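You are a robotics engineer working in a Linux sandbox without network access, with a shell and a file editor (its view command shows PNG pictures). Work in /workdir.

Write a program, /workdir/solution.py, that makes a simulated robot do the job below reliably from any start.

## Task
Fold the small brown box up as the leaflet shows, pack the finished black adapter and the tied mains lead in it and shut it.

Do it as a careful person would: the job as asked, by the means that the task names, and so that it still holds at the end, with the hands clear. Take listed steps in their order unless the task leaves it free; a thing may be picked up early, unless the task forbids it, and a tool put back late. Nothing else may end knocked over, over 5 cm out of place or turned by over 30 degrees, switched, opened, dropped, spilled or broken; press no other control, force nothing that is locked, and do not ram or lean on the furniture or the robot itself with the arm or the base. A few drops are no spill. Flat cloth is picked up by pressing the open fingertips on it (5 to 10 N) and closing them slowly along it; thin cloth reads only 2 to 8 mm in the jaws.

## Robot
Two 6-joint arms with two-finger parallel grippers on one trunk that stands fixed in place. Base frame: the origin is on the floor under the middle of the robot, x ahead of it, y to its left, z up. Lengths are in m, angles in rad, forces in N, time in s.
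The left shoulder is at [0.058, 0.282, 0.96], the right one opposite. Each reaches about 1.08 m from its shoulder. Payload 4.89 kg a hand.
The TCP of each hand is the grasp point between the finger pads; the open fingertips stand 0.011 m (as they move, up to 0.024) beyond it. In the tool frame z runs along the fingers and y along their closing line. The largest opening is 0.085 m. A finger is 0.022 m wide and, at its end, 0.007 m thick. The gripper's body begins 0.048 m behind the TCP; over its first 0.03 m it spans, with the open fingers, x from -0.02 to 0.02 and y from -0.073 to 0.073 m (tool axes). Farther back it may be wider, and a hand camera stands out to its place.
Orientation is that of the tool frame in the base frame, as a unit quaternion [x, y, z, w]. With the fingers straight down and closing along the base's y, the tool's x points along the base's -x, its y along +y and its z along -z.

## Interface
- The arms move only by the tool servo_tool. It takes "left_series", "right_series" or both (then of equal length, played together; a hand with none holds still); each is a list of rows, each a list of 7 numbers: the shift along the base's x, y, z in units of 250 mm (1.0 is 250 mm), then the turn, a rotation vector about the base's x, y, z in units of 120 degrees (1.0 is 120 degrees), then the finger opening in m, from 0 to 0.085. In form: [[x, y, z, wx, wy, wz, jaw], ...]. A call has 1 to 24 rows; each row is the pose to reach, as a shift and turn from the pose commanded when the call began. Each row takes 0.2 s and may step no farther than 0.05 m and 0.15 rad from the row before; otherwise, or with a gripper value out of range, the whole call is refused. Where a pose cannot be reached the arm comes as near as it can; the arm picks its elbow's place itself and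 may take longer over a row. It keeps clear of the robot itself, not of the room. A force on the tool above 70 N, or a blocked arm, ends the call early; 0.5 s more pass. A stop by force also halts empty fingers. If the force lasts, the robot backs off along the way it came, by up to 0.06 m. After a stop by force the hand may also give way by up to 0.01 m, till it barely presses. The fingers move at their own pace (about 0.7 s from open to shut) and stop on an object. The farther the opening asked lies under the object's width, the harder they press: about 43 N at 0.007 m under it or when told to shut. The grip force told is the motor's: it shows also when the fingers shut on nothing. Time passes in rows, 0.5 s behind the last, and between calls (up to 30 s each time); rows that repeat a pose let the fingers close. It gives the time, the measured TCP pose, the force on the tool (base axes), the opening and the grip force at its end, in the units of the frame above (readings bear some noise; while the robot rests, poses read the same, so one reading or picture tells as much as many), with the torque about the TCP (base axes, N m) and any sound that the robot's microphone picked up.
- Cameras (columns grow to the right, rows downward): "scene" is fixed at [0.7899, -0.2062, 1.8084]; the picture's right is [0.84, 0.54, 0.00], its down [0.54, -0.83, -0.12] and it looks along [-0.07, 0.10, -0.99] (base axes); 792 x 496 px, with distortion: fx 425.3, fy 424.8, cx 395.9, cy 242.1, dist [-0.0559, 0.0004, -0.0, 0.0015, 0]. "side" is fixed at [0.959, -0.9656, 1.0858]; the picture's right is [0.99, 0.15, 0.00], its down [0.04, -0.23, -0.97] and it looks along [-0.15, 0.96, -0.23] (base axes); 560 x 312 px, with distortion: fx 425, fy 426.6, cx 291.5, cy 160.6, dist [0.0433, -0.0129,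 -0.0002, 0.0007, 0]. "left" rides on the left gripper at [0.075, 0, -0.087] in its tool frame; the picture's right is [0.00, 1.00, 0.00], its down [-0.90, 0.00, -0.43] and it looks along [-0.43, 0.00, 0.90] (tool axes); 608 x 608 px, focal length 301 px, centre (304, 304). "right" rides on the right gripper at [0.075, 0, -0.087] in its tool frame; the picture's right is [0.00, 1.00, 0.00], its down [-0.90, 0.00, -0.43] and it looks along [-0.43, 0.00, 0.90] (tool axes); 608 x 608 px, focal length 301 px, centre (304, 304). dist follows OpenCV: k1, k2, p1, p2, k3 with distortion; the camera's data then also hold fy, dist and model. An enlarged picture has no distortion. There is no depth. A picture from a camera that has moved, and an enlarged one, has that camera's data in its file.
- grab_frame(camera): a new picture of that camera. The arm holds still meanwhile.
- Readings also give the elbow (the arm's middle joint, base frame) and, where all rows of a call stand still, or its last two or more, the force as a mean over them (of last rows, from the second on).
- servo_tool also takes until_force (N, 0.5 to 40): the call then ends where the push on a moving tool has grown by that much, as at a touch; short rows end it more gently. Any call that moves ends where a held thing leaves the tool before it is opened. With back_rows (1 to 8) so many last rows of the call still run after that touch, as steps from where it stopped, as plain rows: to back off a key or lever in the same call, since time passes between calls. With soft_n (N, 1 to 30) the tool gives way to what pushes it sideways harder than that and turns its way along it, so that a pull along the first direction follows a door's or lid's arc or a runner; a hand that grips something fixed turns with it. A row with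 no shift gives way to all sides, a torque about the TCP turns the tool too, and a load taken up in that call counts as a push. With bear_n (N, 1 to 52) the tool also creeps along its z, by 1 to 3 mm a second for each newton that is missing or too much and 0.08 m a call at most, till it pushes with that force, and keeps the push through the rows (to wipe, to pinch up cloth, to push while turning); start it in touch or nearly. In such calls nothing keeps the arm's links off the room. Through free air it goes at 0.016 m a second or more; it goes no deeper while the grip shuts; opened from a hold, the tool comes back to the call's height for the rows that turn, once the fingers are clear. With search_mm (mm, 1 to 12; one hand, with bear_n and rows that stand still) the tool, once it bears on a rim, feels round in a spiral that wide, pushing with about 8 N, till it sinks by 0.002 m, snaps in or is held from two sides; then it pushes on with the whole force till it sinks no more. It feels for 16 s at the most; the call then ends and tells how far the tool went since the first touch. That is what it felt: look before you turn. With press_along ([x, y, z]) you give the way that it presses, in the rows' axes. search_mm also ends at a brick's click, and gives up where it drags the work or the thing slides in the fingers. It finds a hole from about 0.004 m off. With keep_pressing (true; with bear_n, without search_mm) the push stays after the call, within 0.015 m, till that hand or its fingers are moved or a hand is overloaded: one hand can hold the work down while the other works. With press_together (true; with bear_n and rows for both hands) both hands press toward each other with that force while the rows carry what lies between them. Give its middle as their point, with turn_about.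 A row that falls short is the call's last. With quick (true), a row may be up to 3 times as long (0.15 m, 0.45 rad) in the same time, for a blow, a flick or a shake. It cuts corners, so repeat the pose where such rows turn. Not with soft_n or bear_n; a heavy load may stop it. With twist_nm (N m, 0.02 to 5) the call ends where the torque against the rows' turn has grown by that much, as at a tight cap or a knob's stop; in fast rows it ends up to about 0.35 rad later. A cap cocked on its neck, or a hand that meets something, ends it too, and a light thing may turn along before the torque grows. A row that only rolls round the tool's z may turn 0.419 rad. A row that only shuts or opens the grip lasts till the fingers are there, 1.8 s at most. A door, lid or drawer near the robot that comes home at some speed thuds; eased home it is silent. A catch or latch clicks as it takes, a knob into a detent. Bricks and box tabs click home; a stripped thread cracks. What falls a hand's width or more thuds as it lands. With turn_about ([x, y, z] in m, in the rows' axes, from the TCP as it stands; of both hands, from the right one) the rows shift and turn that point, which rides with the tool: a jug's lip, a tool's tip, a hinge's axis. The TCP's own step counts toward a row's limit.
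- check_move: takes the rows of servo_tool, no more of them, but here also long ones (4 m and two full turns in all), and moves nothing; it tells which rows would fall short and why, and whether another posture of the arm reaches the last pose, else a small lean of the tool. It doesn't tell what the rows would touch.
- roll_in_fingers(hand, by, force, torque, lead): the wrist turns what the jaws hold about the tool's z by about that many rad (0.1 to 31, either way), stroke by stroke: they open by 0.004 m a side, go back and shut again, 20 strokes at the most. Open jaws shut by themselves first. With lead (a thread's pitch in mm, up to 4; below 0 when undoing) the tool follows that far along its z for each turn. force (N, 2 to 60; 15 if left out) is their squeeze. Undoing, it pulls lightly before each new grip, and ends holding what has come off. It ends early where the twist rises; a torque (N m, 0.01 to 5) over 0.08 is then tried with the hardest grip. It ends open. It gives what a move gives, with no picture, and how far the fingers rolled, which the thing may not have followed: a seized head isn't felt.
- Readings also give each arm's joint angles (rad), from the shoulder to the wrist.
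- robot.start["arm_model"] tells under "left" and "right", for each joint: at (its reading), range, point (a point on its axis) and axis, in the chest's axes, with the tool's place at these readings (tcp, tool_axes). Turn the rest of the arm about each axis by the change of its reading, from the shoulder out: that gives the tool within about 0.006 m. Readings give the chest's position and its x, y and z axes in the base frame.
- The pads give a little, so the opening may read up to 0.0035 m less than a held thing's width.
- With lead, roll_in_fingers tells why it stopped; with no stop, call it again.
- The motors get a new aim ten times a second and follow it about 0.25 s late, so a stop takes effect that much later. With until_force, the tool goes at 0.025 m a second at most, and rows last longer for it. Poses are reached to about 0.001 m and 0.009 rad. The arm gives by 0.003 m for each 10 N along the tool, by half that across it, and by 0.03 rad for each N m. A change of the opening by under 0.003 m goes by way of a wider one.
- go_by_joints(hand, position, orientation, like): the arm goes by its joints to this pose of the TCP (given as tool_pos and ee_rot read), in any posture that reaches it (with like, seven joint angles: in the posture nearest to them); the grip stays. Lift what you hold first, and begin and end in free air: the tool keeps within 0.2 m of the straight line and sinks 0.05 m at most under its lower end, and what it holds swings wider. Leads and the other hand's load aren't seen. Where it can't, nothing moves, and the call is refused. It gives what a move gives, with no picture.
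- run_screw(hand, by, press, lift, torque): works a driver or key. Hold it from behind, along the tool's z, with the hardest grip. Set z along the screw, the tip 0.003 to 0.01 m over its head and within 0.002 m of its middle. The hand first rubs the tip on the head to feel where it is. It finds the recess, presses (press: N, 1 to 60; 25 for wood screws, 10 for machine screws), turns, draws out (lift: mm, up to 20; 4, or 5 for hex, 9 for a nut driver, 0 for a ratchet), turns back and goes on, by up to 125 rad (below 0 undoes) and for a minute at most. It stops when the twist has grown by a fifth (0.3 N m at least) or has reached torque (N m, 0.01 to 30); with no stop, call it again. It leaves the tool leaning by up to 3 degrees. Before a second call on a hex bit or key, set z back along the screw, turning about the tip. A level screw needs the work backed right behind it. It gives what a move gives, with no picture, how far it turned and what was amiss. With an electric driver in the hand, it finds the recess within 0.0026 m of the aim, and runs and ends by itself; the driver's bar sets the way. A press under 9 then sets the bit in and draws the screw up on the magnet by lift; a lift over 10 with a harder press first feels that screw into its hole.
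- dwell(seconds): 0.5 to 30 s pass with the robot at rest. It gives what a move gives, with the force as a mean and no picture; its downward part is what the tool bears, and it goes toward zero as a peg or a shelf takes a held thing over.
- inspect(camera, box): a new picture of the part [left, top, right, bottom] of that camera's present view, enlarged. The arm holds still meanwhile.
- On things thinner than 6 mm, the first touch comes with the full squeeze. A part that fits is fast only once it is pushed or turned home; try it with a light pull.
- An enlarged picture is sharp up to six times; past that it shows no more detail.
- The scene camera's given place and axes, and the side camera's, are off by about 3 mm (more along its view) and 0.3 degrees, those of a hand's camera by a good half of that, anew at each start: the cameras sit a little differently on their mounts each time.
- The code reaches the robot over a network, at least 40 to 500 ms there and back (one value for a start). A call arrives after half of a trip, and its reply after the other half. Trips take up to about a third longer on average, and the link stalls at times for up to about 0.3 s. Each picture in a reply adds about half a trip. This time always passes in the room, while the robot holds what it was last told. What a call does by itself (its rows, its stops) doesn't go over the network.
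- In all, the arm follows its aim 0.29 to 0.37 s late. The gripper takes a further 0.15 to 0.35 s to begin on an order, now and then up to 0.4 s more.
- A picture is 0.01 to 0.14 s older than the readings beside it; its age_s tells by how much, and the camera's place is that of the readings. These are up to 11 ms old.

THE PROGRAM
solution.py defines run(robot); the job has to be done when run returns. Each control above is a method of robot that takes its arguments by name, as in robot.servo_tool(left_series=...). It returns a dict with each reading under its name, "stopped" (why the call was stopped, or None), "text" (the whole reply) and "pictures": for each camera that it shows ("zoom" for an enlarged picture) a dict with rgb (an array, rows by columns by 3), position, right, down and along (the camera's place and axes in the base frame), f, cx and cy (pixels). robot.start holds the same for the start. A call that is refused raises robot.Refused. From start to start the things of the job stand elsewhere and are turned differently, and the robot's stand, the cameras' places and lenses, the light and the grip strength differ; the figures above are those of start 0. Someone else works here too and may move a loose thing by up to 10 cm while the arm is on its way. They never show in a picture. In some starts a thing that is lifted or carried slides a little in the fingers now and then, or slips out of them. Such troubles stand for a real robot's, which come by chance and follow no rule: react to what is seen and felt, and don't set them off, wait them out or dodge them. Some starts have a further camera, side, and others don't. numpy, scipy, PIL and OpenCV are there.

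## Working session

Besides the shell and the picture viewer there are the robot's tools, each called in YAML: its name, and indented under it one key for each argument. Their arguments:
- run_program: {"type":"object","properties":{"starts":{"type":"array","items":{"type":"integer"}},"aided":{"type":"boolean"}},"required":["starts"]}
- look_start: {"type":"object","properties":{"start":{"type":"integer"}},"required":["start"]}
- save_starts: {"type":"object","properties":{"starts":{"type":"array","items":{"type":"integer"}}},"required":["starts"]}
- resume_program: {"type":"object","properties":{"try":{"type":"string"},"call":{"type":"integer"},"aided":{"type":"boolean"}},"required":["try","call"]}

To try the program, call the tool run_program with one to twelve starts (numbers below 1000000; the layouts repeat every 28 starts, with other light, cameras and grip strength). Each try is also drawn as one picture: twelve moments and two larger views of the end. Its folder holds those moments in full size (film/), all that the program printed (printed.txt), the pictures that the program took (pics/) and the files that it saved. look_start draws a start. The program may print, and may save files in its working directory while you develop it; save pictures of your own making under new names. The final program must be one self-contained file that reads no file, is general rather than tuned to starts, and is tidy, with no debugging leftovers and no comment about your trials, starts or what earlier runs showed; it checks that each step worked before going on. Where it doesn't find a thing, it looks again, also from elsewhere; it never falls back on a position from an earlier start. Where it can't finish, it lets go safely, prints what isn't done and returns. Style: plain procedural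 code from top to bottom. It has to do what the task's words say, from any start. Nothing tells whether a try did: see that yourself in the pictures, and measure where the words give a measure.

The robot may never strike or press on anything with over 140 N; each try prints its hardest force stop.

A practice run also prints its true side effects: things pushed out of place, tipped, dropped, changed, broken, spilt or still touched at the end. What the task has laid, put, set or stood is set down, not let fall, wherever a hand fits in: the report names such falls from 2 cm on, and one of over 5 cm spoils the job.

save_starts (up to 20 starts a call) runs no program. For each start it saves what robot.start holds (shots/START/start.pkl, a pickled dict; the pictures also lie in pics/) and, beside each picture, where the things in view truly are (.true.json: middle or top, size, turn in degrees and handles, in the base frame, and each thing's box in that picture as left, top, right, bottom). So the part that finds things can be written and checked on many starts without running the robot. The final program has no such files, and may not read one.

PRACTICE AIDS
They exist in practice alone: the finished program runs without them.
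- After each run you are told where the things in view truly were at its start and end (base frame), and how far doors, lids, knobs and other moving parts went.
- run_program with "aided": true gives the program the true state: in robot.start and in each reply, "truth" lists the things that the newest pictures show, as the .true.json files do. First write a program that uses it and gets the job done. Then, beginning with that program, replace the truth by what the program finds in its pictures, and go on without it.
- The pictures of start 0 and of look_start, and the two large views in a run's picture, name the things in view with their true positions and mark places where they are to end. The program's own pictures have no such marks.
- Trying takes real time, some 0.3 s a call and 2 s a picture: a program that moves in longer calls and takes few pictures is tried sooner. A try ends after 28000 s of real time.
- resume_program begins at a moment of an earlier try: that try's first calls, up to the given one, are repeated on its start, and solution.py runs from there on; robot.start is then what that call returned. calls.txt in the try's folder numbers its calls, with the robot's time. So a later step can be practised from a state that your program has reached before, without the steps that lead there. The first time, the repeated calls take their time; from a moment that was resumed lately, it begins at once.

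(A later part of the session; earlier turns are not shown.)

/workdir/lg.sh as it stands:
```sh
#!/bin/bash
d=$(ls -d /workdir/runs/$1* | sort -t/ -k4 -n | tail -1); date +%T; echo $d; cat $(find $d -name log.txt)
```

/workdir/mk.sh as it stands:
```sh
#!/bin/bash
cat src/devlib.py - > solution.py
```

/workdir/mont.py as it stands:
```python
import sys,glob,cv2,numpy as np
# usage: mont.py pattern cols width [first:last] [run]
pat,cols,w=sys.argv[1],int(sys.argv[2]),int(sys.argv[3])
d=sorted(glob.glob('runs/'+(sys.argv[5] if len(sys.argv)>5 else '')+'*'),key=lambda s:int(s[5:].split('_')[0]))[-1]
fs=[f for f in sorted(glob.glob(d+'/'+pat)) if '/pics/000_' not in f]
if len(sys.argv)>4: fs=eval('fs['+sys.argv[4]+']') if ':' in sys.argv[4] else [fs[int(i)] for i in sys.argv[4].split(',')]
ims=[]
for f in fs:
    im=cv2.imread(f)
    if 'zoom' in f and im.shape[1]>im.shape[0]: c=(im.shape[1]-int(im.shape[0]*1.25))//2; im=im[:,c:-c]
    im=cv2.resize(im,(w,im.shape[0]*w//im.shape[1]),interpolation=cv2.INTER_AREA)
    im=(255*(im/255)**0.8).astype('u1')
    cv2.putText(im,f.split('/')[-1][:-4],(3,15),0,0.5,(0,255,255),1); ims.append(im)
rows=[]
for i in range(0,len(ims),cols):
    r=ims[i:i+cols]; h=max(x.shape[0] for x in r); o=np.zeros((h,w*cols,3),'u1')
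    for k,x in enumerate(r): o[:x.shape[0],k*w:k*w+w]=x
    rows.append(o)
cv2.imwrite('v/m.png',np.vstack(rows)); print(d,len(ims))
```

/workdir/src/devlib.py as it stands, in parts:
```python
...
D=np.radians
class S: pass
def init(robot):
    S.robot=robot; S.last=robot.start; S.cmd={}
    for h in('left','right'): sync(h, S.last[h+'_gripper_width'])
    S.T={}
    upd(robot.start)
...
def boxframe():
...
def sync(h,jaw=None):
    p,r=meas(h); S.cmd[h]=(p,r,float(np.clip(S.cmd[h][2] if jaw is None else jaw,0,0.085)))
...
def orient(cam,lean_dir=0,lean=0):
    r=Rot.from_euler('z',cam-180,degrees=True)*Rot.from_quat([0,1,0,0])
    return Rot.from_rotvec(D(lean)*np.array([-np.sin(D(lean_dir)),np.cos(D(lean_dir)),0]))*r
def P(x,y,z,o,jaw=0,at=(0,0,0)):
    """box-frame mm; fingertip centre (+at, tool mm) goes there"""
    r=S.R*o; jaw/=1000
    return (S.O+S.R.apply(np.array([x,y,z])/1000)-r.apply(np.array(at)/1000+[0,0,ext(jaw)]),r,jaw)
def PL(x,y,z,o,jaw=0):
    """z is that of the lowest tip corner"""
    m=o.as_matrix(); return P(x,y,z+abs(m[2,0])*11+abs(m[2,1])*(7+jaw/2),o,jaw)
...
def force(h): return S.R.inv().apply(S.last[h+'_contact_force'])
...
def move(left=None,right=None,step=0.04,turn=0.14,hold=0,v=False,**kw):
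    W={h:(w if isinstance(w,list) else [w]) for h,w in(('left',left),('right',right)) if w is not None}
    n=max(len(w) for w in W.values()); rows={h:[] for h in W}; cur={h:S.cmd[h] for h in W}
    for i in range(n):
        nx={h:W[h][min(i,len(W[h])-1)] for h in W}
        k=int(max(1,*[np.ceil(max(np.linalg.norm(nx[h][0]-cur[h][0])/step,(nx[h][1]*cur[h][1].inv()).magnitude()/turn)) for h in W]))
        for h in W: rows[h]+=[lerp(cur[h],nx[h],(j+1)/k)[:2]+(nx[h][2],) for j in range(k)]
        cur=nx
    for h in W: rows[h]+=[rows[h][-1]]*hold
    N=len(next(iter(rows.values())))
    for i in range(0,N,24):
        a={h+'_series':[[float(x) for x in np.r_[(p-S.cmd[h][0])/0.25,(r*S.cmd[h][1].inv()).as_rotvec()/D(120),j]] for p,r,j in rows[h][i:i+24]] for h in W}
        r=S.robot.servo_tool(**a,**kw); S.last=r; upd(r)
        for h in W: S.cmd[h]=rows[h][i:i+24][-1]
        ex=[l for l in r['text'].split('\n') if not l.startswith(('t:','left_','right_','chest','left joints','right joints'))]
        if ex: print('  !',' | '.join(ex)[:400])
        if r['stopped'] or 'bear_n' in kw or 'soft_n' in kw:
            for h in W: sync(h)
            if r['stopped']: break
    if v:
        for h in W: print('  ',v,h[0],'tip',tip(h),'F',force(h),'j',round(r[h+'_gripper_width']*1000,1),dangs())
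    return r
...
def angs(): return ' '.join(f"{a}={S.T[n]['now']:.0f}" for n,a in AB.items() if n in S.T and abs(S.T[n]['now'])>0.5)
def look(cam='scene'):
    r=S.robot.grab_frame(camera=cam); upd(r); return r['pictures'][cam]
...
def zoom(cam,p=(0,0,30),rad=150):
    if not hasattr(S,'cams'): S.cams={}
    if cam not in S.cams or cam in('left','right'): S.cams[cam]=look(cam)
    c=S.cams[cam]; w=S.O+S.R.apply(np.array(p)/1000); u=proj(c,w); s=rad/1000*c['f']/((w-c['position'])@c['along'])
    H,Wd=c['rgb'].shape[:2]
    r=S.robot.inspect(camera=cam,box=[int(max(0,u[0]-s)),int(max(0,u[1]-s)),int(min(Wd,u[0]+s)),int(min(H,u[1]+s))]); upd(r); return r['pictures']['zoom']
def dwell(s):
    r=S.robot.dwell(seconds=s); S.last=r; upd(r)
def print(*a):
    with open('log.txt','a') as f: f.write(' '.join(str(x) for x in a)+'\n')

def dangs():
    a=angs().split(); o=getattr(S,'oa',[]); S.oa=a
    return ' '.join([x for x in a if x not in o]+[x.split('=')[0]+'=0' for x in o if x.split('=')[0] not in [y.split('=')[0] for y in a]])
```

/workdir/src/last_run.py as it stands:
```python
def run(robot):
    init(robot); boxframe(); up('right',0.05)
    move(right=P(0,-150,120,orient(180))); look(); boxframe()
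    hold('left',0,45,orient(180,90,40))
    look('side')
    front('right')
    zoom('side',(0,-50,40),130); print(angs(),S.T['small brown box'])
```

resume_program:
  try: "013_start14"
  call: 43
  aided: true

```text
start 14: the program ran to its end; ended at 188 s after 26 calls; force stops 0; side effects: adapter box is still touched; adapter box inner is still touched; picture: runs/016_start14/film.png
truly, at the start (base frame, m): small brown box middle [0.5, -0.029, 0.741], turned -3.0 degrees; finished black adapter middle [0.645, -0.331, 0.764], turned 110.0 degrees; small brown box inside top [0.5, -0.028, 0.742], turned -3.0 degrees; tied mains lead middle [0.649, 0.309, 0.754], turned 113.0 degrees; small brown box right lid wing middle [0.612, 0.146, 0.741], turned to 0.0 degrees (shut 90.0, open 0.0); small brown box lid flap middle [0.512, 0.23, 0.741], turned to -0.0 degrees (shut 90.0, open 0.0); leaflet middle [0.786, 0.003, 0.883], turned -91.0 degrees; small brown box lid middle [0.508, 0.148, 0.741], turned to -0.0 degrees (shut 90.0, open 0.0); small brown box right back ear middle [0.618, 0.055, 0.741], turned to 0.0 degrees (shut 90.0, open 0.0); white adapter cover middle [0.668, -0.56, 0.749], turned 1.0 degrees; white adapter cover middle [0.574, -0.568, 0.749], turned -2.0 degrees; small brown box inner wall middle [0.493, -0.179, 0.741], turned to -0.0 degrees (shut 90.0, open 0.0); small brown box back wall middle [0.504, 0.061, 0.741], turned to -0.0 degrees (shut 90.0, open 0.0); small brown box right front ear middle [0.609, -0.123, 0.741], turned to -0.0 degrees (shut 90.0, open 0.0); small brown box wall top middle [0.494, -0.149, 0.741], turned to -0.0 degrees (shut 90.0, open 0.0); white adapter cover middle [0.48, -0.562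, 0.749], turned 3.0 degrees
truly, at the end (base frame, m): small brown box middle [0.505, -0.03, 0.741], turned -2.0 degrees; finished black adapter middle [0.645, -0.331, 0.764], turned 110.0 degrees; small brown box inside top [0.505, -0.029, 0.742], turned -2.0 degrees; tied mains lead middle [0.649, 0.309, 0.754], turned 113.0 degrees; small brown box back wall middle [0.508, 0.06, 0.741], turned to 0.1 degrees (shut 90.0, open 0.0); small brown box inner wall middle [0.501, -0.112, 0.799], turned to 83.7 degrees (shut 90.0, open 0.0); small brown box right back ear middle [0.567, 0.028, 0.772], turned to 87.8 degrees (shut 90.0, open 0.0); small brown box left back ear middle [0.443, 0.031, 0.775], turned to 90.5 degrees (shut 90.0, open 0.0); small brown box wall top middle [0.501, -0.134, 0.782], turned to 19.4 degrees (shut 90.0, open 0.0); small brown box front wall middle [0.501, -0.113, 0.76], turned to 43.5 degrees (shut 90.0, open 0.0); small brown box left front ear middle [0.438, -0.087, 0.775], turned to 91.6 degrees (shut 90.0, open 0.0); small brown box right front ear middle [0.563, -0.093, 0.772], turned to 88.2 degrees (shut 90.0, open 0.0); small brown box right side middle [0.594, -0.034, 0.769], turned to 82.4 degrees (shut 90.0, open 0.0); small brown box left side middle [0.412, -0.027, 0.768], turned to 76.4 degrees (shut 90.0, open 0.0); small brown box lid middle [0.511, 0.146, 0.741], turned to -0.1 degrees (shut 90.0, open 0.0); small brown box right lid wing middle [0.615, 0.146, 0.741], turned to -0.0 degrees (shut 90.0, open 0.0)
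truly, parts that move: small brown box right lid wing turns from 90 (shut) to 0 (open) degrees: 0 at the start, 0 to 0 on the way, -0 at the end; small brown box lid flap turns from 90 (shut) to 0 (open) degrees: -0 at the start, -0 to -0 on the way, -0 at the end; small brown box lid turns from 90 (shut) to 0 (open) degrees: -0 at the start, -0.2 to -0 on the way, -0.1 at the end; small brown box right back ear turns from 90 (shut) to 0 (open) degrees: 0 at the start, 0 to 87.9 on the way, 87.8 at the end; small brown box inner wall turns from 90 (shut) to 0 (open) degrees: -0 at the start, -0 to 106.3 on the way, 83.7 at the end; small brown box back wall turns from 90 (shut) to 0 (open) degrees: -0 at the start, -0 to 0.3 on the way, 0.1 at the end; small brown box right front ear turns from 90 (shut) to 0 (open) degrees: -0 at the start, -0 to 90.8 on the way, 88.2 at the end; small brown box wall top turns from 90 (shut) to 0 (open) degrees: -0 at the start, -0 to 32.3 on the way, 19.4 at the end
```

```bash
cd /workdir; ./lg.sh; python3 mont.py 'pics/*zoom.png' 4 390 -4:
```

```text
16:15:44
/workdir/runs/016_start14
box [503.8 -28.2 740. ] -2.23 tilt 0
box [503.8 -28.3 740. ] -2.28 tilt 0
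   hold l tip [ 0.4 45.4  4.1] F [-4.3  1.  16. ] j 0.0 LS=76 RS=82 LF=90 RF=88 LB=91 RB=88 FW=1
   preload r tip [  -0.2 -183.1   -0.2] F [-0.1 -2.5  2.1] j 0.0 
   lift r tip [  -0.7 -164.1   41.6] F [-0.1 -3.5  0. ] j 0.0 FW=2 WT=26 IW=20
   under r tip [  -0.7 -148.9   46.6] F [-5.2 -9.1 19.5] j 0.0 WT=12 IW=57 FW=0
   66 r tip [   0.  -103.4   76.6] F [-0.5 -1.8 -0.9] j 0.0 FW=26 WT=31 IW=54
   105 r tip [ -0.5 -46.7  79.7] F [ 0.3 -0.9 -0.1] j 0.0 FW=63 WT=32 IW=57
   flat r tip [  0.1 -22.1  63.7] F [-2.4  5.7 11.8] j 0.0 LS=80 LF=112 RF=89 FW=82 WT=30 IW=65
   open r tip [ -0.2 -53.   61.9] F [-0.7  3.5  5.8] j 60.7 LS=82 RS=83 LF=110 RF=88 FW=80 WT=29 IW=70
   down r tip [ -0.2 -43.3  49.1] F [-11.7  -2.2  60.6] j 45.5 LS=92 RS=85 LF=118 RF=91 FW=86 WT=2 IW=105
   24 r tip [  0.1 -43.3  48.3] F [-12.6   8.3  62.1] j 45.5 LF=116 IW=106
   14 r tip [  0.4 -44.7  47.8] F [-11.4  20.4  57.1] j 45.1 LF=113 RF=89 FW=85 WT=4
   9 r tip [  0.3 -45.3  47.5] F [-9.5 25.8 55.2] j 45.1 RS=86 LF=111 FW=84 WT=5
   6 r tip [  0.4 -46.2  47.2] F [-9.2 26.6 53.5] j 45.1 LF=110
   3 r tip [  0.5 -46.8  46.7] F [-7.8 28.9 51.6] j 45.1 LF=108 FW=83 WT=6
  ! stopped in row 5 (right hand): the held thing left the tool; the commanded pose is now the measured one
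   rel r tip [  0.2 -60.3  67.1] F [ 0.2 -1.3  0.2] j 25.1 LS=76 RS=82 LF=92 RF=88 LB=90 FW=43 WT=20 IW=83
LS=76 RS=82 LF=92 RF=88 LB=90 RB=88 FW=44 WT=19 IW=84 {'name': 'small brown box', 'centre': [0.505, -0.03, 0.741], 'size': [0.172, 0.124, 0.002], 'yaw': -2.0, 'tilt': 0, 'foot_top_z': [0.74, 0.742]}
runs/016_start14 4
```

View /workdir/v/m.png

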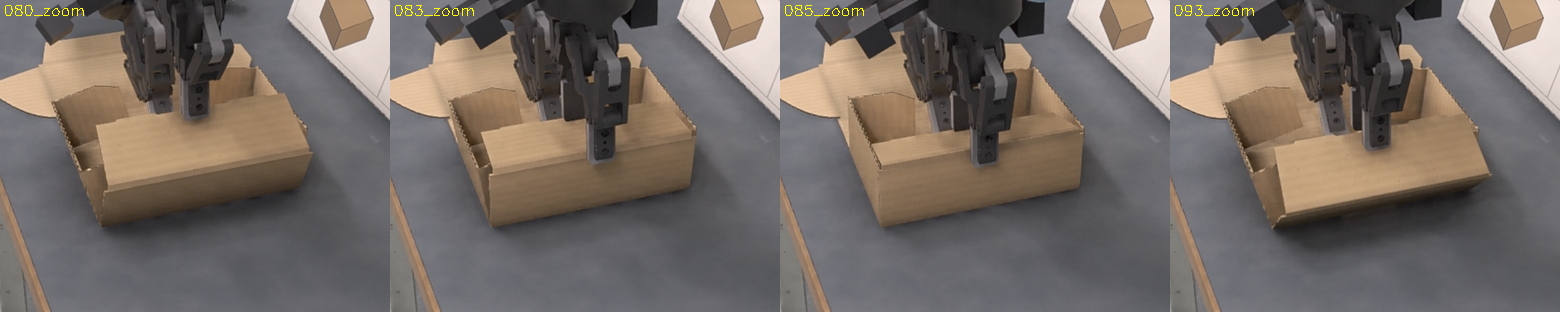

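```bash
cd /workdir; cat >> src/prim1.py <<'E'
def front(h):
    def O(l): return orient(180,270,l)
    def B(y,z,l=0,j=0): return P(0,y,z,O(l),j,at=(0,6+j/2,0))    # back corner of the inner finger
    def C(z,l,j,y=-63): return P(0,y,z,O(l),j,at=(0,-j/2,0))    # pad corner of the outer finger
    move(**{h:[B(-186,90),B(-186,6)]})
    def a1(a,R=55.5,l=0): return B(-120.4-R*np.cos(D(a)),0.3+R*np.sin(D(a)),l)
    def a2(a,R,l,j=0): return B(-62-R*np.cos(D(a)),R*np.sin(D(a)),l,j)
    move(**{h:[B(-186,0.4)]*2+[a1(0)]},step=0.003,v='preload')
    move(**{h:[a1(a) for a in (2,5,9,14)]+[a1(20,l=4),a1(26,l=10),a1(32,l=17),a1(38,55,24),a1(43,54,31)]},v='lift')
    move(**{h:[a1(47,51,38),a1(50,45,44),a1(52,38,48)]},v='under')
    move(**{h:[a2(a,90,l) for a,l in ((28,52),(36,55),(44,58),(52,60),(60,60),(70,60),(80,60))]},v='80')
    move(**{h:[a2(80,93,60,j) for j in (15,30,50,50)]},v='open')
    move(**{h:[C(44,60,50,-85),C(48,60,50)]},step=0.01,v='up')
    zoom('side',(0,-50,40),130)
    for z,l,j in ((47,40,50),(44,25,48),(38,12,44),(28,0,36),(21,0,24),(21,0,14),(21,0,9),(21,0,6)):
        move(**{h:C(z,l,j)},step=0.004,hold=1,v=j)
        if j in(44,6): zoom('side',(0,-50,40),130)
        if force(h)[2]>30: break
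    move(**{h:[P(0,-60,21,O(0),25)]*3})
    move(**{h:[P(0,-60,100,O(0),25)]},v='rel')
    return True
E
cat src/prim1.py src/last_run.py | ./mk.sh
```

```text
(no output)
```

resume_program:
  try: "013_start14"
  call: 43
  aided: true

```text
start 14: the program ran to its end; ended at 185 s after 23 calls; force stops 1, the hardest at 74 N; side effects: adapter box is still touched; adapter box inner is still touched; picture: runs/017_start14/film.png
truly, at the start (base frame, m): small brown box middle [0.5, -0.029, 0.741], turned -3.0 degrees; finished black adapter middle [0.645, -0.331, 0.764], turned 110.0 degrees; small brown box inside top [0.5, -0.028, 0.742], turned -3.0 degrees; tied mains lead middle [0.649, 0.309, 0.754], turned 113.0 degrees; small brown box right lid wing middle [0.612, 0.146, 0.741], turned to 0.0 degrees (shut 90.0, open 0.0); small brown box lid flap middle [0.512, 0.23, 0.741], turned to -0.0 degrees (shut 90.0, open 0.0); leaflet middle [0.786, 0.003, 0.883], turned -91.0 degrees; small brown box lid middle [0.508, 0.148, 0.741], turned to -0.0 degrees (shut 90.0, open 0.0); small brown box right back ear middle [0.618, 0.055, 0.741], turned to 0.0 degrees (shut 90.0, open 0.0); white adapter cover middle [0.668, -0.56, 0.749], turned 1.0 degrees; white adapter cover middle [0.574, -0.568, 0.749], turned -2.0 degrees; small brown box inner wall middle [0.493, -0.179, 0.741], turned to -0.0 degrees (shut 90.0, open 0.0); small brown box back wall middle [0.504, 0.061, 0.741], turned to -0.0 degrees (shut 90.0, open 0.0); small brown box right front ear middle [0.609, -0.123, 0.741], turned to -0.0 degrees (shut 90.0, open 0.0); small brown box wall top middle [0.494, -0.149, 0.741], turned to -0.0 degrees (shut 90.0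, open 0.0); white adapter cover middle [0.48, -0.562, 0.749], turned 3.0 degrees
truly, at the end (base frame, m): small brown box middle [0.505, -0.027, 0.741], turned -2.0 degrees; finished black adapter middle [0.645, -0.331, 0.764], turned 110.0 degrees; small brown box inside top [0.505, -0.026, 0.742], turned -2.0 degrees; tied mains lead middle [0.649, 0.309, 0.754], turned 113.0 degrees; small brown box inner wall middle [0.503, -0.081, 0.81], turned to 69.9 degrees (shut 90.0, open 0.0); small brown box back wall middle [0.508, 0.063, 0.741], turned to 0.0 degrees (shut 90.0, open 0.0); small brown box wall top middle [0.503, -0.107, 0.797], turned to 15.3 degrees (shut 90.0, open 0.0); small brown box right back ear middle [0.568, 0.031, 0.772], turned to 87.8 degrees (shut 90.0, open 0.0); small brown box left back ear middle [0.443, 0.034, 0.775], turned to 90.5 degrees (shut 90.0, open 0.0); small brown box front wall middle [0.503, -0.098, 0.768], turned to 72.4 degrees (shut 90.0, open 0.0); small brown box left front ear middle [0.439, -0.084, 0.775], turned to 91.6 degrees (shut 90.0, open 0.0); small brown box right front ear middle [0.564, -0.09, 0.772], turned to 88.3 degrees (shut 90.0, open 0.0); small brown box right side middle [0.595, -0.03, 0.769], turned to 82.4 degrees (shut 90.0, open 0.0); small brown box left side middle [0.413, -0.024, 0.768], turned to 76.4 degrees (shut 90.0, open 0.0); small brown box lid middle [0.511, 0.149, 0.741], turned to -0.0 degrees (shut 90.0, open 0.0); small brown box right lid wing middle [0.615, 0.149, 0.741], turned to 0.0 degrees (shut 90.0, open 0.0)
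truly, parts that move: small brown box right lid wing turns from 90 (shut) to 0 (open) degrees: 0 at the start, 0 to 0 on the way, 0 at the end; small brown box lid flap turns from 90 (shut) to 0 (open) degrees: -0 at the start, -0 to -0 on the way, -0 at the end; small brown box lid turns from 90 (shut) to 0 (open) degrees: -0 at the start, -0.2 to -0 on the way, -0 at the end; small brown box right back ear turns from 90 (shut) to 0 (open) degrees: 0 at the start, 0 to 87.9 on the way, 87.8 at the end; small brown box inner wall turns from 90 (shut) to 0 (open) degrees: -0 at the start, -0 to 92.9 on the way, 69.9 at the end; small brown box back wall turns from 90 (shut) to 0 (open) degrees: -0 at the start, -0 to 0.3 on the way, 0 at the end; small brown box right front ear turns from 90 (shut) to 0 (open) degrees: -0 at the start, -0 to 107.6 on the way, 88.3 at the end; small brown box wall top turns from 90 (shut) to 0 (open) degrees: -0 at the start, -0 to 24 on the way, 15.3 at the end
```

```bash
cd /workdir; ./lg.sh; python3 mont.py 'pics/*zoom.png' 4 390 -4:
```

```text
16:17:45
/workdir/runs/017_start14
box [503.8 -28.2 740. ] -2.23 tilt 0
box [503.8 -28.3 740. ] -2.28 tilt 0
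   hold l tip [-0.  45.2  4. ] F [-4.4  1.1 18.6] j 0.0 LS=76 RS=82 LF=90 RF=88 LB=91 RB=88 FW=1
   preload r tip [  -0.8 -183.2   -0.2] F [ 0.9 -1.4 -0.4] j 0.0 
   lift r tip [  -0.5 -166.9   34.8] F [-0.9 -4.2  1.5] j 0.0 FW=4 WT=19 IW=16
   under r tip [  -0.4 -155.8   35.1] F [ -8.1 -23.4  26.7] j 0.0 WT=3 IW=50 FW=0
   80 r tip [  0.1 -81.2  83.9] F [0.4 0.  1. ] j 0.0 FW=48 WT=24 IW=48
   open r tip [ -0.  -94.2  65.1] F [0.4 0.1 0.2] j 51.0 FW=50 WT=22 IW=45
   up r tip [ -0.4 -50.9  70.3] F [-0.9 -1.8  0.2] j 51.0 RF=89 FW=88 WT=13 IW=29
   50 r tip [ -1.4 -44.5  63. ] F [1.1 0.7 1.7] j 51.0 LS=77 LF=99 RF=96 FW=91 WT=20 IW=42
   48 r tip [ -0.5 -41.2  56.7] F [0.8 0.7 2.9] j 48.4 LS=80 LF=104 RF=105 FW=92 WT=22 IW=57
   44 r tip [ -0.3 -39.5  55.3] F [-6.3  2.3 28.2] j 47.8 LS=81 RF=108 FW=93 WT=13 IW=75
   36 r tip [  0.  -38.6  55.4] F [-12.5   4.6  59.8] j 44.5 LS=83 RS=83 LF=103 RF=105 FW=92 WT=8 IW=86
  ! stops so far: 1, the hardest at 74 N | stopped in row 3 (right hand): the force on the tool passed its limit at 74 N (the readings are from after the stop); the commanded pose is now the measured one
  ! stops so far: 1, the hardest at 74 N | stopped in row 2 (right hand): the held thing left the tool; the commanded pose is now the measured one
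   rel r tip [  0.6 -53.   77.7] F [0.9 0.  1.2] j 24.0 LS=76 RS=82 LF=92 RF=88 LB=90 FW=70 WT=15 IW=72
LS=76 RS=82 LF=92 RF=88 LB=90 RB=88 FW=72 WT=15 IW=70 {'name': 'small brown box', 'centre': [0.505, -0.027, 0.741], 'size': [0.172, 0.124, 0.002], 'yaw': -2.0, 'tilt': 0, 'foot_top_z': [0.74, 0.742]}
runs/017_start14 4
```

View /workdir/v/m.png

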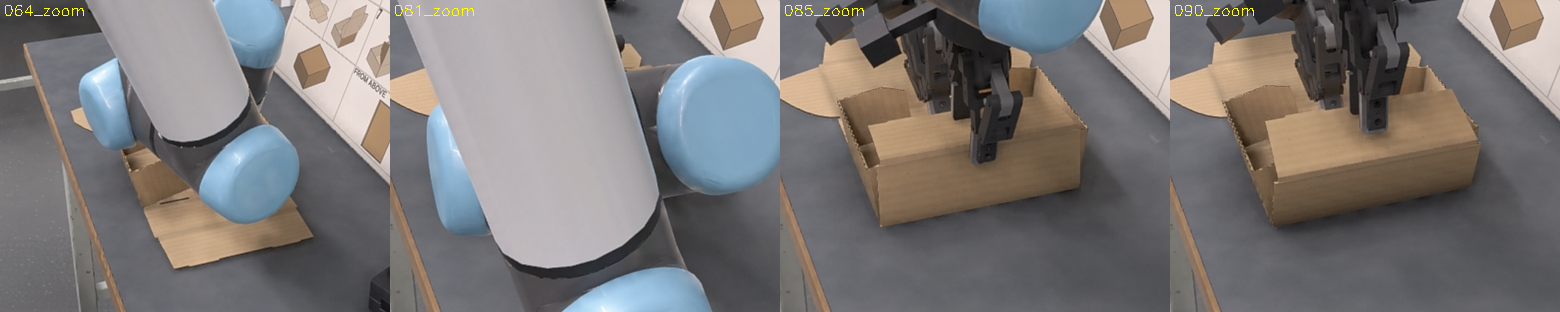

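```bash
cd /workdir; cat > src/prim1.py <<'E'
def hold(h,x,y,o,z0=90):
    move(**{h:[PL(x,y,z0,o),PL(x,y,8,o)]})
    move(**{h:PL(x,y,-7,o)},step=0.004,v='hold')
def up(h,dz=0.03,resync=False):
    p,r,j=S.cmd[h]; move(**{h:[(p+[0,0,0.012],r,j),(p+[0,0,dz],r,j)]},hold=2*resync)
    if resync: sync(h)
def side(h,s,Y,hold_s,amax=160):
    o=orient(180)
    move(**{h:[P(s*160,Y,90,o),P(s*160,Y,6,o)]})
    def arc(a,R=54.3): return P(s*(97+R*np.cos(D(a))),Y,0.3+R*np.sin(D(a)),o)
    move(**{h:[P(s*160,Y,0.4,o)]*2+[arc(0)]},step=0.003,v='preload')
    move(**{h:[arc(a) for a in (2,5,9,14,20,26,32,38,44,50,56,62)]+[arc(70,48)]},v='70')
    move(**{h:[arc(a,42) for a in (80,90,100,110,120,130,140,150,amax)]},v='over')
    dwell(hold_s)
    move(**{h:[arc(a,42) for a in (140,120,100,80,60)]+[P(s*125,Y,90,o)]},v='rel')
def ear(h,s,e,amax,hold_s,cam0=None):
    if cam0 is None: cam0=180-90*s*e
    def Q(a,j,z=30,lean=3,dx=0):
        T=Rot.from_rotvec([0,s*D(lean),0])*Rot.from_euler('z',s*e*a,degrees=True)
        p=np.array([s*(86+dx),e*60,0.75])+T.apply([0,e*38,z])
        return P(*p,T*orient(cam0),j)
    move(**{h:[Q(0,60,90,dx=12),Q(0,60,75,dx=12),Q(0,60,dx=12)]})
    move(**{h:[Q(0,40,dx=8),Q(0,20,dx=4),Q(0,2.5),Q(0,2.5)]},v='grip')
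    move(**{h:[Q(a,2.5) for a in np.linspace(0,amax,22)[1:]]},v='over')
    if hold_s: dwell(hold_s)
    move(**{h:[Q(a,2.5) for a in np.linspace(amax,96,10)[1:]]+[Q(96,2.5,lean=-1)]*2+[Q(96,24,lean=-1)]*3+[Q(96,24,90,lean=-1)]},v='rel')
def front1(h):
    def B(y,z,l=0): return P(0,y,z,orient(270,270,l),0,at=(-11,0,0))
    move(**{h:[B(-186,90),B(-186,6)]})
    def a1(a,R=56.2,l=0): return B(-120.4-R*np.cos(D(a)),0.3+R*np.sin(D(a)),l)
    def a2(a,R,l): return B(-63-R*np.cos(D(a)),R*np.sin(D(a)),l)
    move(**{h:[B(-186,0.4)]*2+[a1(0)]},step=0.003,v='preload')
    move(**{h:[a1(a) for a in (2,5,9,14)]+[a1(20,l=5),a1(26,l=12),a1(32,l=19),a1(37,55,26)]},v='lift')
    move(**{h:[a1(40,51,33),a1(42,45,40),a1(42,38,40)]},v='under')
    move(**{h:[a2(a,R,40) for a,R in ((25,90),(33,85),(42,75),(52,62),(62,50),(75,46),(90,46))]},v='90')
    dwell(5)
    move(**{h:[a2(60,46,40),B(-170,40,40)]},v='rel')
def front2(h):
    def O(l): return orient(180,270,l)
    def C(z,l,j,y=-63): return P(0,y,z,O(l),j,at=(0,-j/2,0))    # pad corner of the outer finger
    move(**{h:C(36,60,50,-180)},v='spun')
    move(**{h:[C(36,60,50,-120),C(44,60,50,-85),C(48,60,50)]},step=0.015,v='up')
    for z,l,j in ((47,40,50),(44,25,48),(38,12,44),(28,0,36),(21,0,24),(21,0,14),(21,0,9),(21,0,6)):
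        move(**{h:C(z,l,j)},step=0.004,hold=1,v=j)
        if j in(44,6): zoom('side',(0,-50,40),130)
        if force(h)[2]>25: break
    move(**{h:[S.cmd[h][:2]+(S.cmd[h][2]+0.02,)]*3},v='open')
    up(h,0.07); print(angs())
E
cat src/prim1.py - <<'E' | ./mk.sh
def run(robot):
    init(robot); boxframe()
    hold('left',0,30,orient(90,90,30))
    zoom('side',(0,0,20),200)
    side('right',1,-25,10,160)
    side('right',-1,-25,10,163)
    ear('right',1,-1,150,10)
    ear('right',-1,-1,153,10)
    move(right=P(0,-190,120,orient(270)))
    up('left'); hold('left',0,45,orient(180,90,40),30)
    front1('right')
    front2('right')
    zoom('side',(0,0,20),200); print(angs(),S.T['small brown box'])
E
```

```text
(no output)
```

run_program:
  starts: [14]
  aided: true

```text
start 14: the program ran to its end; ended at 157 s after 52 calls; force stops 0; side effects: adapter box is still touched; picture: runs/018_start14/film.png
truly, at the start (base frame, m): small brown box middle [0.5, -0.029, 0.741], turned -3.0 degrees; finished black adapter middle [0.645, -0.331, 0.764], turned 110.0 degrees; small brown box inside top [0.5, -0.028, 0.742], turned -3.0 degrees; tied mains lead middle [0.649, 0.309, 0.754], turned 113.0 degrees; small brown box right lid wing middle [0.612, 0.146, 0.741], turned to 0.0 degrees (shut 90.0, open 0.0); small brown box lid flap middle [0.512, 0.23, 0.741], turned to -0.0 degrees (shut 90.0, open 0.0); leaflet middle [0.786, 0.003, 0.883], turned -91.0 degrees; small brown box lid middle [0.508, 0.148, 0.741], turned to -0.0 degrees (shut 90.0, open 0.0); small brown box right back ear middle [0.618, 0.055, 0.741], turned to 0.0 degrees (shut 90.0, open 0.0); white adapter cover middle [0.668, -0.56, 0.749], turned 1.0 degrees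; white adapter cover middle [0.574, -0.568, 0.749], turned -2.0 degrees; small brown box inner wall middle [0.493, -0.179, 0.741], turned to -0.0 degrees (shut 90.0, open 0.0); small brown box back wall middle [0.504, 0.061, 0.741], turned to -0.0 degrees (shut 90.0, open 0.0); small brown box right front ear middle [0.609, -0.123, 0.741], turned to -0.0 degrees (shut 90.0, open 0.0); small brown box wall top middle [0.494, -0.149, 0.741], turned to -0.0 degrees (shut 90.0, open 0.0); white adapter cover middle [0.48, -0.562, 0.749], turned 3.0 degrees
truly, at the end (base frame, m): small brown box middle [0.502, -0.033, 0.741], turned -3.0 degrees; finished black adapter middle [0.645, -0.331, 0.764], turned 110.0 degrees; small brown box inside top [0.502, -0.032, 0.742], turned -3.0 degrees; tied mains lead middle [0.649, 0.309, 0.754], turned 113.0 degrees; small brown box back wall middle [0.506, 0.057, 0.741], turned to 0.0 degrees (shut 90.0, open 0.0); small brown box inner wall middle [0.499, -0.106, 0.803], turned to 76.2 degrees (shut 90.0, open 0.0); small brown box wall top middle [0.498, -0.13, 0.787], turned to 23.6 degrees (shut 90.0, open 0.0); small brown box front wall middle [0.499, -0.112, 0.763], turned to 51.8 degrees (shut 90.0, open 0.0); small brown box right front ear middle [0.556, -0.095, 0.768], turned to 89.0 degrees (shut 90.0, open 0.0); small brown box right back ear middle [0.609, 0.046, 0.769], turned to -36.4 degrees (shut 90.0, open 0.0); small brown box right side middle [0.588, -0.037, 0.769], turned to 91.4 degrees (shut 90.0, open 0.0); small brown box left back ear middle [0.396, 0.061, 0.753], turned to 1.2 degrees (shut 90.0, open 0.0); small brown box lid middle [0.51, 0.144, 0.741], turned to -0.0 degrees (shut 90.0, open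 0.0); small brown box left side middle [0.391, -0.028, 0.753], turned to 24.8 degrees (shut 90.0, open 0.0); small brown box left front ear middle [0.387, -0.117, 0.753], turned to -0.1 degrees (shut 90.0, open 0.0); small brown box left lid wing middle [0.407, 0.152, 0.741], turned to 0.0 degrees (shut 90.0, open 0.0)
truly, parts that move: small brown box right lid wing turns from 90 (shut) to 0 (open) degrees: 0 at the start, 0 to 0 on the way, -0 at the end; small brown box lid flap turns from 90 (shut) to 0 (open) degrees: -0 at the start, -0 to -0 on the way, -0 at the end; small brown box lid turns from 90 (shut) to 0 (open) degrees: -0 at the start, -0.2 to -0 on the way, -0 at the end; small brown box right back ear turns from 90 (shut) to 0 (open) degrees: 0 at the start, -66.6 to 0.1 on the way, -36.4 at the end; small brown box inner wall turns from 90 (shut) to 0 (open) degrees: -0 at the start, -0 to 137 on the way, 76.2 at the end; small brown box back wall turns from 90 (shut) to 0 (open) degrees: -0 at the start, -0 to 0.2 on the way, 0 at the end; small brown box right front ear turns from 90 (shut) to 0 (open) degrees: -0 at the start, -66.7 to 149.4 on the way, 89 at the end; small brown box wall top turns from 90 (shut) to 0 (open) degrees: -0 at the start, -0 to 51.3 on the way, 23.6 at the end
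```

```bash
cd /workdir; ./lg.sh; python3 mont.py 'pics/*zoom.png' 4 390 -3:
```

```text
16:27:14
/workdir/runs/018_start14
box [500. -29. 740.] -2.64 tilt 0
   hold l tip [ 0.4 30.6  6.9] F [-4.7  0.6 21.1] j 0.0 
   preload r tip [152.9 -25.6   1.2] F [ 5.4  0.9 -1. ] j 0.1 RS=1
   70 r tip [113.  -25.4  46.2] F [1.3 0.6 0.6] j 0.1 RS=74
   over r tip [ 60.7 -25.3  21.9] F [ 7.4 -2.5 13.8] j 0.1 RS=150 RF=-25 RB=-24
   rel r tip [123.9 -25.9  89.7] F [ 0.2  1.  -0.7] j 0.1 RS=95 RF=-37 RB=-37
   preload r tip [-152.9  -24.6    0.4] F [-3.7  0.3  1. ] j 0.1 RB=-36
   70 r tip [-114.2  -24.8   46. ] F [0.4 0.4 0.1] j 0.1 LS=25
   over r tip [-57.9 -25.4  13.1] F [-0.4  0.9  0.2] j 0.1 
   rel r tip [-124.6  -25.9   89.8] F [-0.1  0.1  0.6] j 0.1 
   grip r tip [ 87.6 -98.4  31.4] F [ 2.2 -1.8  1.4] j 2.0 RS=88 RF=0
   over r tip [ 68.  -27.1  31.9] F [3.2 1.3 2.2] j 2.3 RF=149
   rel r tip [ 45.9 -55.7  89.4] F [-0.6  0.3  0. ] j 24.4 RS=92 RF=89
   grip r tip [-88.7 -98.1  30.4] F [-0.1 -0.5  0.2] j 2.6 
   over r tip [-70.7 -26.5  30.8] F [-0.4  0.2  0.1] j 2.6 
   rel r tip [-48.2 -56.2  90. ] F [ 0.6 -0.2 -0.4] j 24.2 RS=91
   hold l tip [ 0.  45.2  4. ] F [-2.4  0.5 16.5] j 0.0 
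   preload r tip [  -0.9 -188.7   -0.1] F [ 0.4 -3.6  0.2] j 0.0 
   lift r tip [  -0.5 -176.2   29.4] F [-1.5 -7.8  3.4] j 0.0 WT=15 IW=22
   under r tip [  -0.5 -156.6   18.1] F [-0.6 -0.9 -1.3] j 0.0 FW=8 WT=6 IW=25
   90 r tip [ -0.4 -71.6  38.7] F [ 0.3 -1.7 -0.2] j 0.0 RF=90 FW=88 WT=1 IW=16
   rel r tip [  -0.4 -179.1   33.1] F [-0.2 -0.1 -0.5] j 0.0 RF=89 FW=48
   spun r tip [   0.1 -167.2   57.7] F [ 0.3 -0.6  0.3] j 49.4 
   up r tip [ -0.5 -50.5  69.9] F [-0.2 -1.5  1.1] j 49.4 RF=90 FW=90 WT=9 IW=28
   50 r tip [  0.  -44.5  63.5] F [ 0.2 -2.   1.8] j 50.1 WT=20 IW=42
   48 r tip [ -0.3 -41.   54.6] F [1.  0.8 1.7] j 48.3 WT=24 IW=62
   44 r tip [ -0.  -41.3  43.6] F [ 0.1 -0.7  0.9] j 44.3 WT=22 IW=86
   36 r tip [  0.2 -45.8  29. ] F [ 0.6 -0.2  0.2] j 36.5 FW=88 WT=18 IW=117
  ! stopped in row 4 (right hand): the held thing left the tool; the commanded pose is now the measured one
   24 r tip [ -0.7 -50.9  21.7] F [ 1.2 -0.4  1. ] j 26.5 FW=90 IW=133
   14 r tip [  0.5 -55.8  21.1] F [-0.2  2.4  0.6] j 15.4 WT=27 IW=137
   9 r tip [  0.5 -58.8  20.9] F [ 0.4 -0.3 -0.1] j 10.3 FW=91 WT=39 IW=133
   6 r tip [  0.6 -60.5  21.2] F [ 0.3 -2.8  0. ] j 6.4 FW=90 WT=51 IW=128
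   open r tip [  0.6 -59.3  21.8] F [-0.5  1.2  1.4] j 26.0 WT=38 IW=124
LS=25 RS=91 RF=89 LB=1 RB=-36 FW=52 WT=24 IW=76
LS=25 RS=91 RF=89 LB=1 RB=-36 FW=52 WT=24 IW=76 {'name': 'small brown box', 'centre': [0.502, -0.033, 0.741], 'size': [0.172, 0.124, 0.002], 'yaw': -3.0, 'tilt': 0, 'foot_top_z': [0.74, 0.742]}
runs/018_start14 3
```

View /workdir/v/m.png

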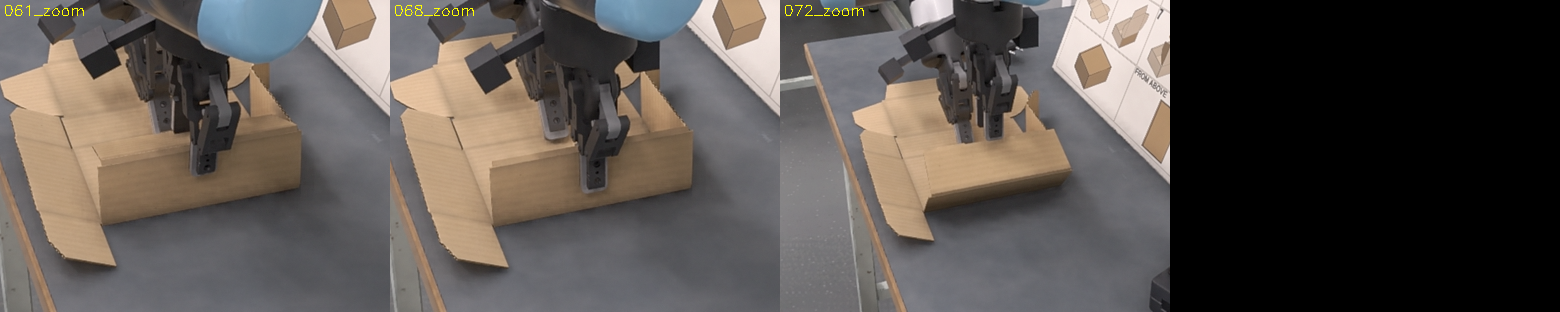

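```bash
cd /workdir; python3 - <<'E'
s=open('src/devlib.py').read()
s=s.replace("""    for i in range(0,N,24):
        a=""","""    i=-24
    while i+24<N:
        i+=24
        a=""").replace("""            if r['stopped']: break""","""            if r['stopped'] and 'held thing left' in r['stopped']:
                i+=int(r['stopped'].split('row ')[1].split()[0].strip(':'))-1-24; continue
            if r['stopped']: break""")
open('src/devlib.py','w').write(s)
E
cat >> src/prim1.py <<'E'
def edge_pose(px,py,out,cam):
    u=np.array([np.cos(D(out)),np.sin(D(out))]); sg=-11 if (cam-out)%360==0 else 11
    def E(a,R,l=0,dz=0):
        d=R*np.cos(D(a)); return P(px+u[0]*d,py+u[1]*d,0.3+dz+R*np.sin(D(a)),orient(cam,out,l),0,at=(sg,0,0))
    return E
def scoop(h,E,R,z0=90):
    move(**{h:[E(0,R+8,dz=z0),E(0,R+8,dz=6)]})
    r=R-2
    move(**{h:[E(0,R+8)]*2+[E(0,r)]},step=0.003,v='preload')
    move(**{h:[E(a,r) for a in (2,5,9,14)]+[E(20,r,5),E(26,r,12),E(32,r,19),E(38,r-.5,25),E(44,r-2,25)]},v='lift')
    move(**{h:[E(48,r-5,25),E(52,r-9,25),E(55,r-13,25)]},v='under')
def overfold(h,px,py,out,cam,R,amax,hold_s):
    E=edge_pose(px,py,out,cam); scoop(h,E,R); r=R-14
    move(**{h:[E(65,r,18),E(75,r,10),E(85,r,4)]+[E(a,r,0,dz=1.2) for a in list(range(100,amax,12))+[amax]]},v='over')
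    dwell(hold_s); print('   held',dangs(),force(h))
    move(**{h:[E(a,r) for a in range(amax-15,55,-18)]+[E(55,r,dz=55)]},v='rel')
def front1(h):
    scoop(h,edge_pose(0,-120.4,270,270),57.9)
    E=edge_pose(0,-63,270,270)
    move(**{h:[E(a,R,40) for a,R in ((28,88),(35,84),(42,75),(52,62),(62,50),(75,46),(90,46))]},v='90')
    dwell(5)
    move(**{h:[E(60,46,40),E(20,115,40)]},v='rel')
def front2(h):
    def O(l): return orient(180,270,l)
    def C(z,l,j,y=-63): return P(0,y,z,O(l),j,at=(0,-j/2,0))    # pad corner of the outer finger
    move(**{h:C(36,60,50,-180)},v='spun')
    move(**{h:[C(36,60,50,-120),C(44,60,50,-85),C(48,60,50)]},step=0.015,v='up')
    for z,l,j in ((47,40,50),(44,25,48),(38,12,44),(28,0,36),(25,0,24),(25,0,14),(25,0,9),(25,0,6),(23,0,6),(21,0,6),(19,0,6)):
        move(**{h:C(z,l,j)},step=0.004,hold=1,v=j)
        if force(h)[2]>25: break
    zoom('side',(0,-50,40),130)
    move(**{h:[S.cmd[h][:2]+(S.cmd[h][2]+0.02,)]*3},v='open')
    up(h,0.07); print(angs())
E
cat src/prim1.py - <<'E' | ./mk.sh
def run(robot):
    init(robot); boxframe()
    zoom('side',(0,0,20),200)
    hold('right',0,-30,orient(180,270,40)); look()
    overfold('left',86,20,0,180,56,163,10)
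    overfold('left',-86,20,180,180,56,163,10)
    ear('left',1,1,151,10)
    ear('left',-1,1,151,10)
    move(left=P(0,100,120,orient(180,90,40)))
    hold('left',0,45,orient(180,90,40))
    up('right',0.05); move(right=P(0,-130,120,orient(270))); look('side'); boxframe()
    ear('right',1,-1,150,10)
    ear('right',-1,-1,150,10)
    move(right=P(0,-190,120,orient(270)))
    front1('right')
    front2('right')
    zoom('side',(0,0,20),200); print(angs(),S.T['small brown box'])
E
```

```text
(no output)
```

run_program:
  starts: [14]
  aided: true

```text
start 14: the program ran to its end; ended at 214 s after 70 calls; force stops 0; side effects: adapter box is still touched; picture: runs/019_start14/film.png
truly, at the start (base frame, m): small brown box middle [0.5, -0.029, 0.741], turned -3.0 degrees; finished black adapter middle [0.645, -0.331, 0.764], turned 110.0 degrees; small brown box inside top [0.5, -0.028, 0.742], turned -3.0 degrees; tied mains lead middle [0.649, 0.309, 0.754], turned 113.0 degrees; small brown box right lid wing middle [0.612, 0.146, 0.741], turned to 0.0 degrees (shut 90.0, open 0.0); small brown box lid flap middle [0.512, 0.23, 0.741], turned to -0.0 degrees (shut 90.0, open 0.0); leaflet middle [0.786, 0.003, 0.883], turned -91.0 degrees; small brown box lid middle [0.508, 0.148, 0.741], turned to -0.0 degrees (shut 90.0, open 0.0); small brown box right back ear middle [0.618, 0.055, 0.741], turned to 0.0 degrees (shut 90.0, open 0.0); white adapter cover middle [0.668, -0.56, 0.749], turned 1.0 degrees; white adapter cover middle [0.574, -0.568, 0.749], turned -2.0 degrees; small brown box inner wall middle [0.493, -0.179, 0.741], turned to -0.0 degrees (shut 90.0, open 0.0); small brown box back wall middle [0.504, 0.061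, 0.741], turned to -0.0 degrees (shut 90.0, open 0.0); small brown box right front ear middle [0.609, -0.123, 0.741], turned to -0.0 degrees (shut 90.0, open 0.0); small brown box wall top middle [0.494, -0.149, 0.741], turned to -0.0 degrees (shut 90.0, open 0.0); white adapter cover middle [0.48, -0.562, 0.749], turned 3.0 degrees
truly, at the end (base frame, m): small brown box middle [0.502, -0.029, 0.741], turned -3.0 degrees; finished black adapter middle [0.645, -0.331, 0.764], turned 110.0 degrees; small brown box inside top [0.502, -0.028, 0.742], turned -3.0 degrees; tied mains lead middle [0.649, 0.309, 0.754], turned 113.0 degrees; small brown box back wall middle [0.506, 0.061, 0.741], turned to 0.2 degrees (shut 90.0, open 0.0); small brown box inner wall middle [0.496, -0.156, 0.769], turned to 77.3 degrees (shut 90.0, open 0.0); small brown box front wall middle [0.498, -0.119, 0.741], turned to 0.0 degrees (shut 90.0, open 0.0); small brown box lid middle [0.51, 0.147, 0.741], turned to -0.1 degrees (shut 90.0, open 0.0); small brown box left back ear middle [0.393, 0.065, 0.744], turned to -0.0 degrees (shut 90.0, open 0.0); small brown box right back ear middle [0.62, 0.055, 0.742], turned to -0.0 degrees (shut 90.0, open 0.0); small brown box wall top middle [0.497, -0.15, 0.741], turned to 4.1 degrees (shut 90.0, open 0.0); small brown box left side middle [0.388, -0.024, 0.744], turned to 5.5 degrees (shut 90.0, open 0.0); small brown box right side middle [0.616, -0.034, 0.742], turned to 3.1 degrees (shut 90.0, open 0.0); small brown box left lid wing middle [0.407, 0.155, 0.741], turned to -0.0 degrees (shut 90.0, open 0.0); small brown box right lid wing middle [0.614, 0.146, 0.741], turned to -0.0 degrees (shut 90.0, open 0.0); small brown box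 left front ear middle [0.385, -0.113, 0.744], turned to -0.0 degrees (shut 90.0, open 0.0)
truly, parts that move: small brown box right lid wing turns from 90 (shut) to 0 (open) degrees: 0 at the start, 0 to 0 on the way, -0 at the end; small brown box lid flap turns from 90 (shut) to 0 (open) degrees: -0 at the start, -0 to -0 on the way, -0 at the end; small brown box lid turns from 90 (shut) to 0 (open) degrees: -0 at the start, -0.1 to -0 on the way, -0.1 at the end; small brown box right back ear turns from 90 (shut) to 0 (open) degrees: 0 at the start, 0 to 0 on the way, -0 at the end; small brown box inner wall turns from 90 (shut) to 0 (open) degrees: -0 at the start, -0 to 133.3 on the way, 77.3 at the end; small brown box back wall turns from 90 (shut) to 0 (open) degrees: -0 at the start, -0 to 0.2 on the way, 0.2 at the end; small brown box right front ear turns from 90 (shut) to 0 (open) degrees: -0 at the start, -0 to -0 on the way, -0 at the end; small brown box wall top turns from 90 (shut) to 0 (open) degrees: -0 at the start, -0 to 16.9 on the way, 4.1 at the end
```

```bash
cd /workdir; ./lg.sh; python3 mont.py 'pics/*zoom.png' 4 390 -2:
```

```text
16:38:46
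/workdir/runs/019_start14
box [500. -29. 740.] -2.64 tilt 0
   hold r tip [ -0.6 -29.8   4.2] F [-6.  -0.9 18.2] j 0.1 
   preload l tip [152.9  20.    0.9] F [ 4.7 -0.4 -0.4] j 0.0 RS=1
   lift l tip [133.   19.7  31.9] F [ 0.  -0.7 -0.4] j 0.0 RS=3
   under l tip [119.5  19.3  29.5] F [ 0.3  0.3 -0.4] j 0.0 
   over l tip [56.9 19.7 14.2] F [0.3 0.6 0. ] j 0.0 
   held  [-0.7  0.3  0.1]
   rel l tip [120.7  20.   90.3] F [ 0.1 -0.1 -0.2] j 0.0 
   preload l tip [-152.2   20.     0.7] F [-3.3 -0.6  0.6] j 0.0 
   lift l tip [-133.2   19.3   32.4] F [ 0.5 -0.2  0. ] j 0.0 LS=5
   under l tip [-119.2   19.9   29.4] F [ 0.5  0.4 -0.1] j 0.0 
   over l tip [-57.   19.8  14. ] F [ 0.   0.  -0.1] j 0.0 
   held  [-0.4 -0.6 -0.5]
   rel l tip [-121.5   19.7   89.6] F [-0.   0.1  0.7] j 0.0 
   grip l tip [87.3 98.3 30.8] F [ 0.5 -0.2 -0.2] j 1.7 
   over l tip [68.9 26.5 31.9] F [-0.2 -0.   0.3] j 1.7 
   rel l tip [46.5 55.8 90.8] F [-0.1  0.3 -0.6] j 23.4 
   grip l tip [-88.1  98.   30.8] F [-0.   0.5 -0.8] j 1.7 
   over l tip [-69.6  26.5  32. ] F [ 0.3 -0.2  0.5] j 1.7 
   rel l tip [-47.   56.2  90. ] F [-0.9 -0.   0.2] j 23.6 LS=6
   hold l tip [ 0.8 45.6  3.9] F [-3.7  1.1 17.2] j 0.0 
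box [501.6 -29.1 740. ] -2.66 tilt 0
   grip r tip [ 87.  -98.   31.9] F [-0.  -1.2  0.4] j 1.9 
   over r tip [ 68.2 -27.5  31.9] F [ 0.5 -0.1 -0.2] j 1.9 
   rel r tip [ 46.1 -56.7  90.1] F [-1.1 -0.6 -0.8] j 24.0 
   grip r tip [-88.1 -98.   31. ] F [ 1.   0.4 -0.5] j 1.4 
   over r tip [-69.2 -26.8  31.8] F [-0.   0.4 -0.3] j 1.4 
   rel r tip [-47.5 -56.6  89.9] F [0.3 1.  0.9] j 23.6 
   preload r tip [  -0.8 -188.3    0.5] F [-1.6 -1.6  0.7] j 0.2 
   lift r tip [  -0.  -171.2   35.4] F [-1.5 -7.6  5.3] j 0.2 WT=17 IW=28
   under r tip [   0.1 -161.3   41.4] F [ -6.9 -19.9  29.5] j 0.2 WT=1 IW=57
   90 r tip [ -0.2 -70.9  40.3] F [-0.3 -0.4  0.5] j 0.2 FW=4 WT=12 IW=133
   rel r tip [  -0.2 -179.4   32.7] F [-0.8 -0.1 -0.1] j 0.2 WT=4 IW=77 FW=0
   spun r tip [  -0.1 -167.6   57.5] F [-0.5 -0.9  0.1] j 50.6 
   up r tip [ -0.1 -50.4  69.7] F [ 0.4 -0.2  1.1] j 50.6 WT=6 IW=104
   50 r tip [ -0.4 -43.5  63.1] F [0.9 0.2 0.4] j 50.6 WT=4 IW=77
   48 r tip [ -0.3 -41.2  54.6] F [-0.4  0.1  0.6] j 48.4 
   44 r tip [  0.1 -41.8  43. ] F [ 0.5  0.  -0.1] j 44.3 
   36 r tip [ -0.1 -45.   28.4] F [0.1 0.  0.7] j 36.2 
   24 r tip [ -0.2 -51.3  25. ] F [ 0.3 -0.7  0.1] j 24.4 
   14 r tip [ -0.4 -55.7  24.9] F [-0.2  0.6  0.2] j 14.3 
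   9 r tip [ -0.5 -59.2  25.1] F [ 0.3 -0.3 -0.5] j 9.3 
   6 r tip [  0.2 -60.   25.7] F [0.2 0.8 0.2] j 6.3 
   6 r tip [ -0.2 -60.1  23.6] F [0.6 0.4 0.4] j 6.3 
   6 r tip [ -0.5 -60.1  21.1] F [-0.3  0.1 -0.8] j 6.3 
   6 r tip [ -0.5 -60.2  19.1] F [-0.8  0.3 -0.3] j 6.3 
   open r tip [ -0.7 -60.2  19.8] F [ 0.6 -1.2  0.3] j 26.4 
LS=6 RS=3 WT=4 IW=77
LS=6 RS=3 WT=4 IW=77 {'name': 'small brown box', 'centre': [0.502, -0.029, 0.741], 'size': [0.172, 0.124, 0.002], 'yaw': -3.0, 'tilt': 0, 'foot_top_z': [0.74, 0.742]}
runs/019_start14 2
```

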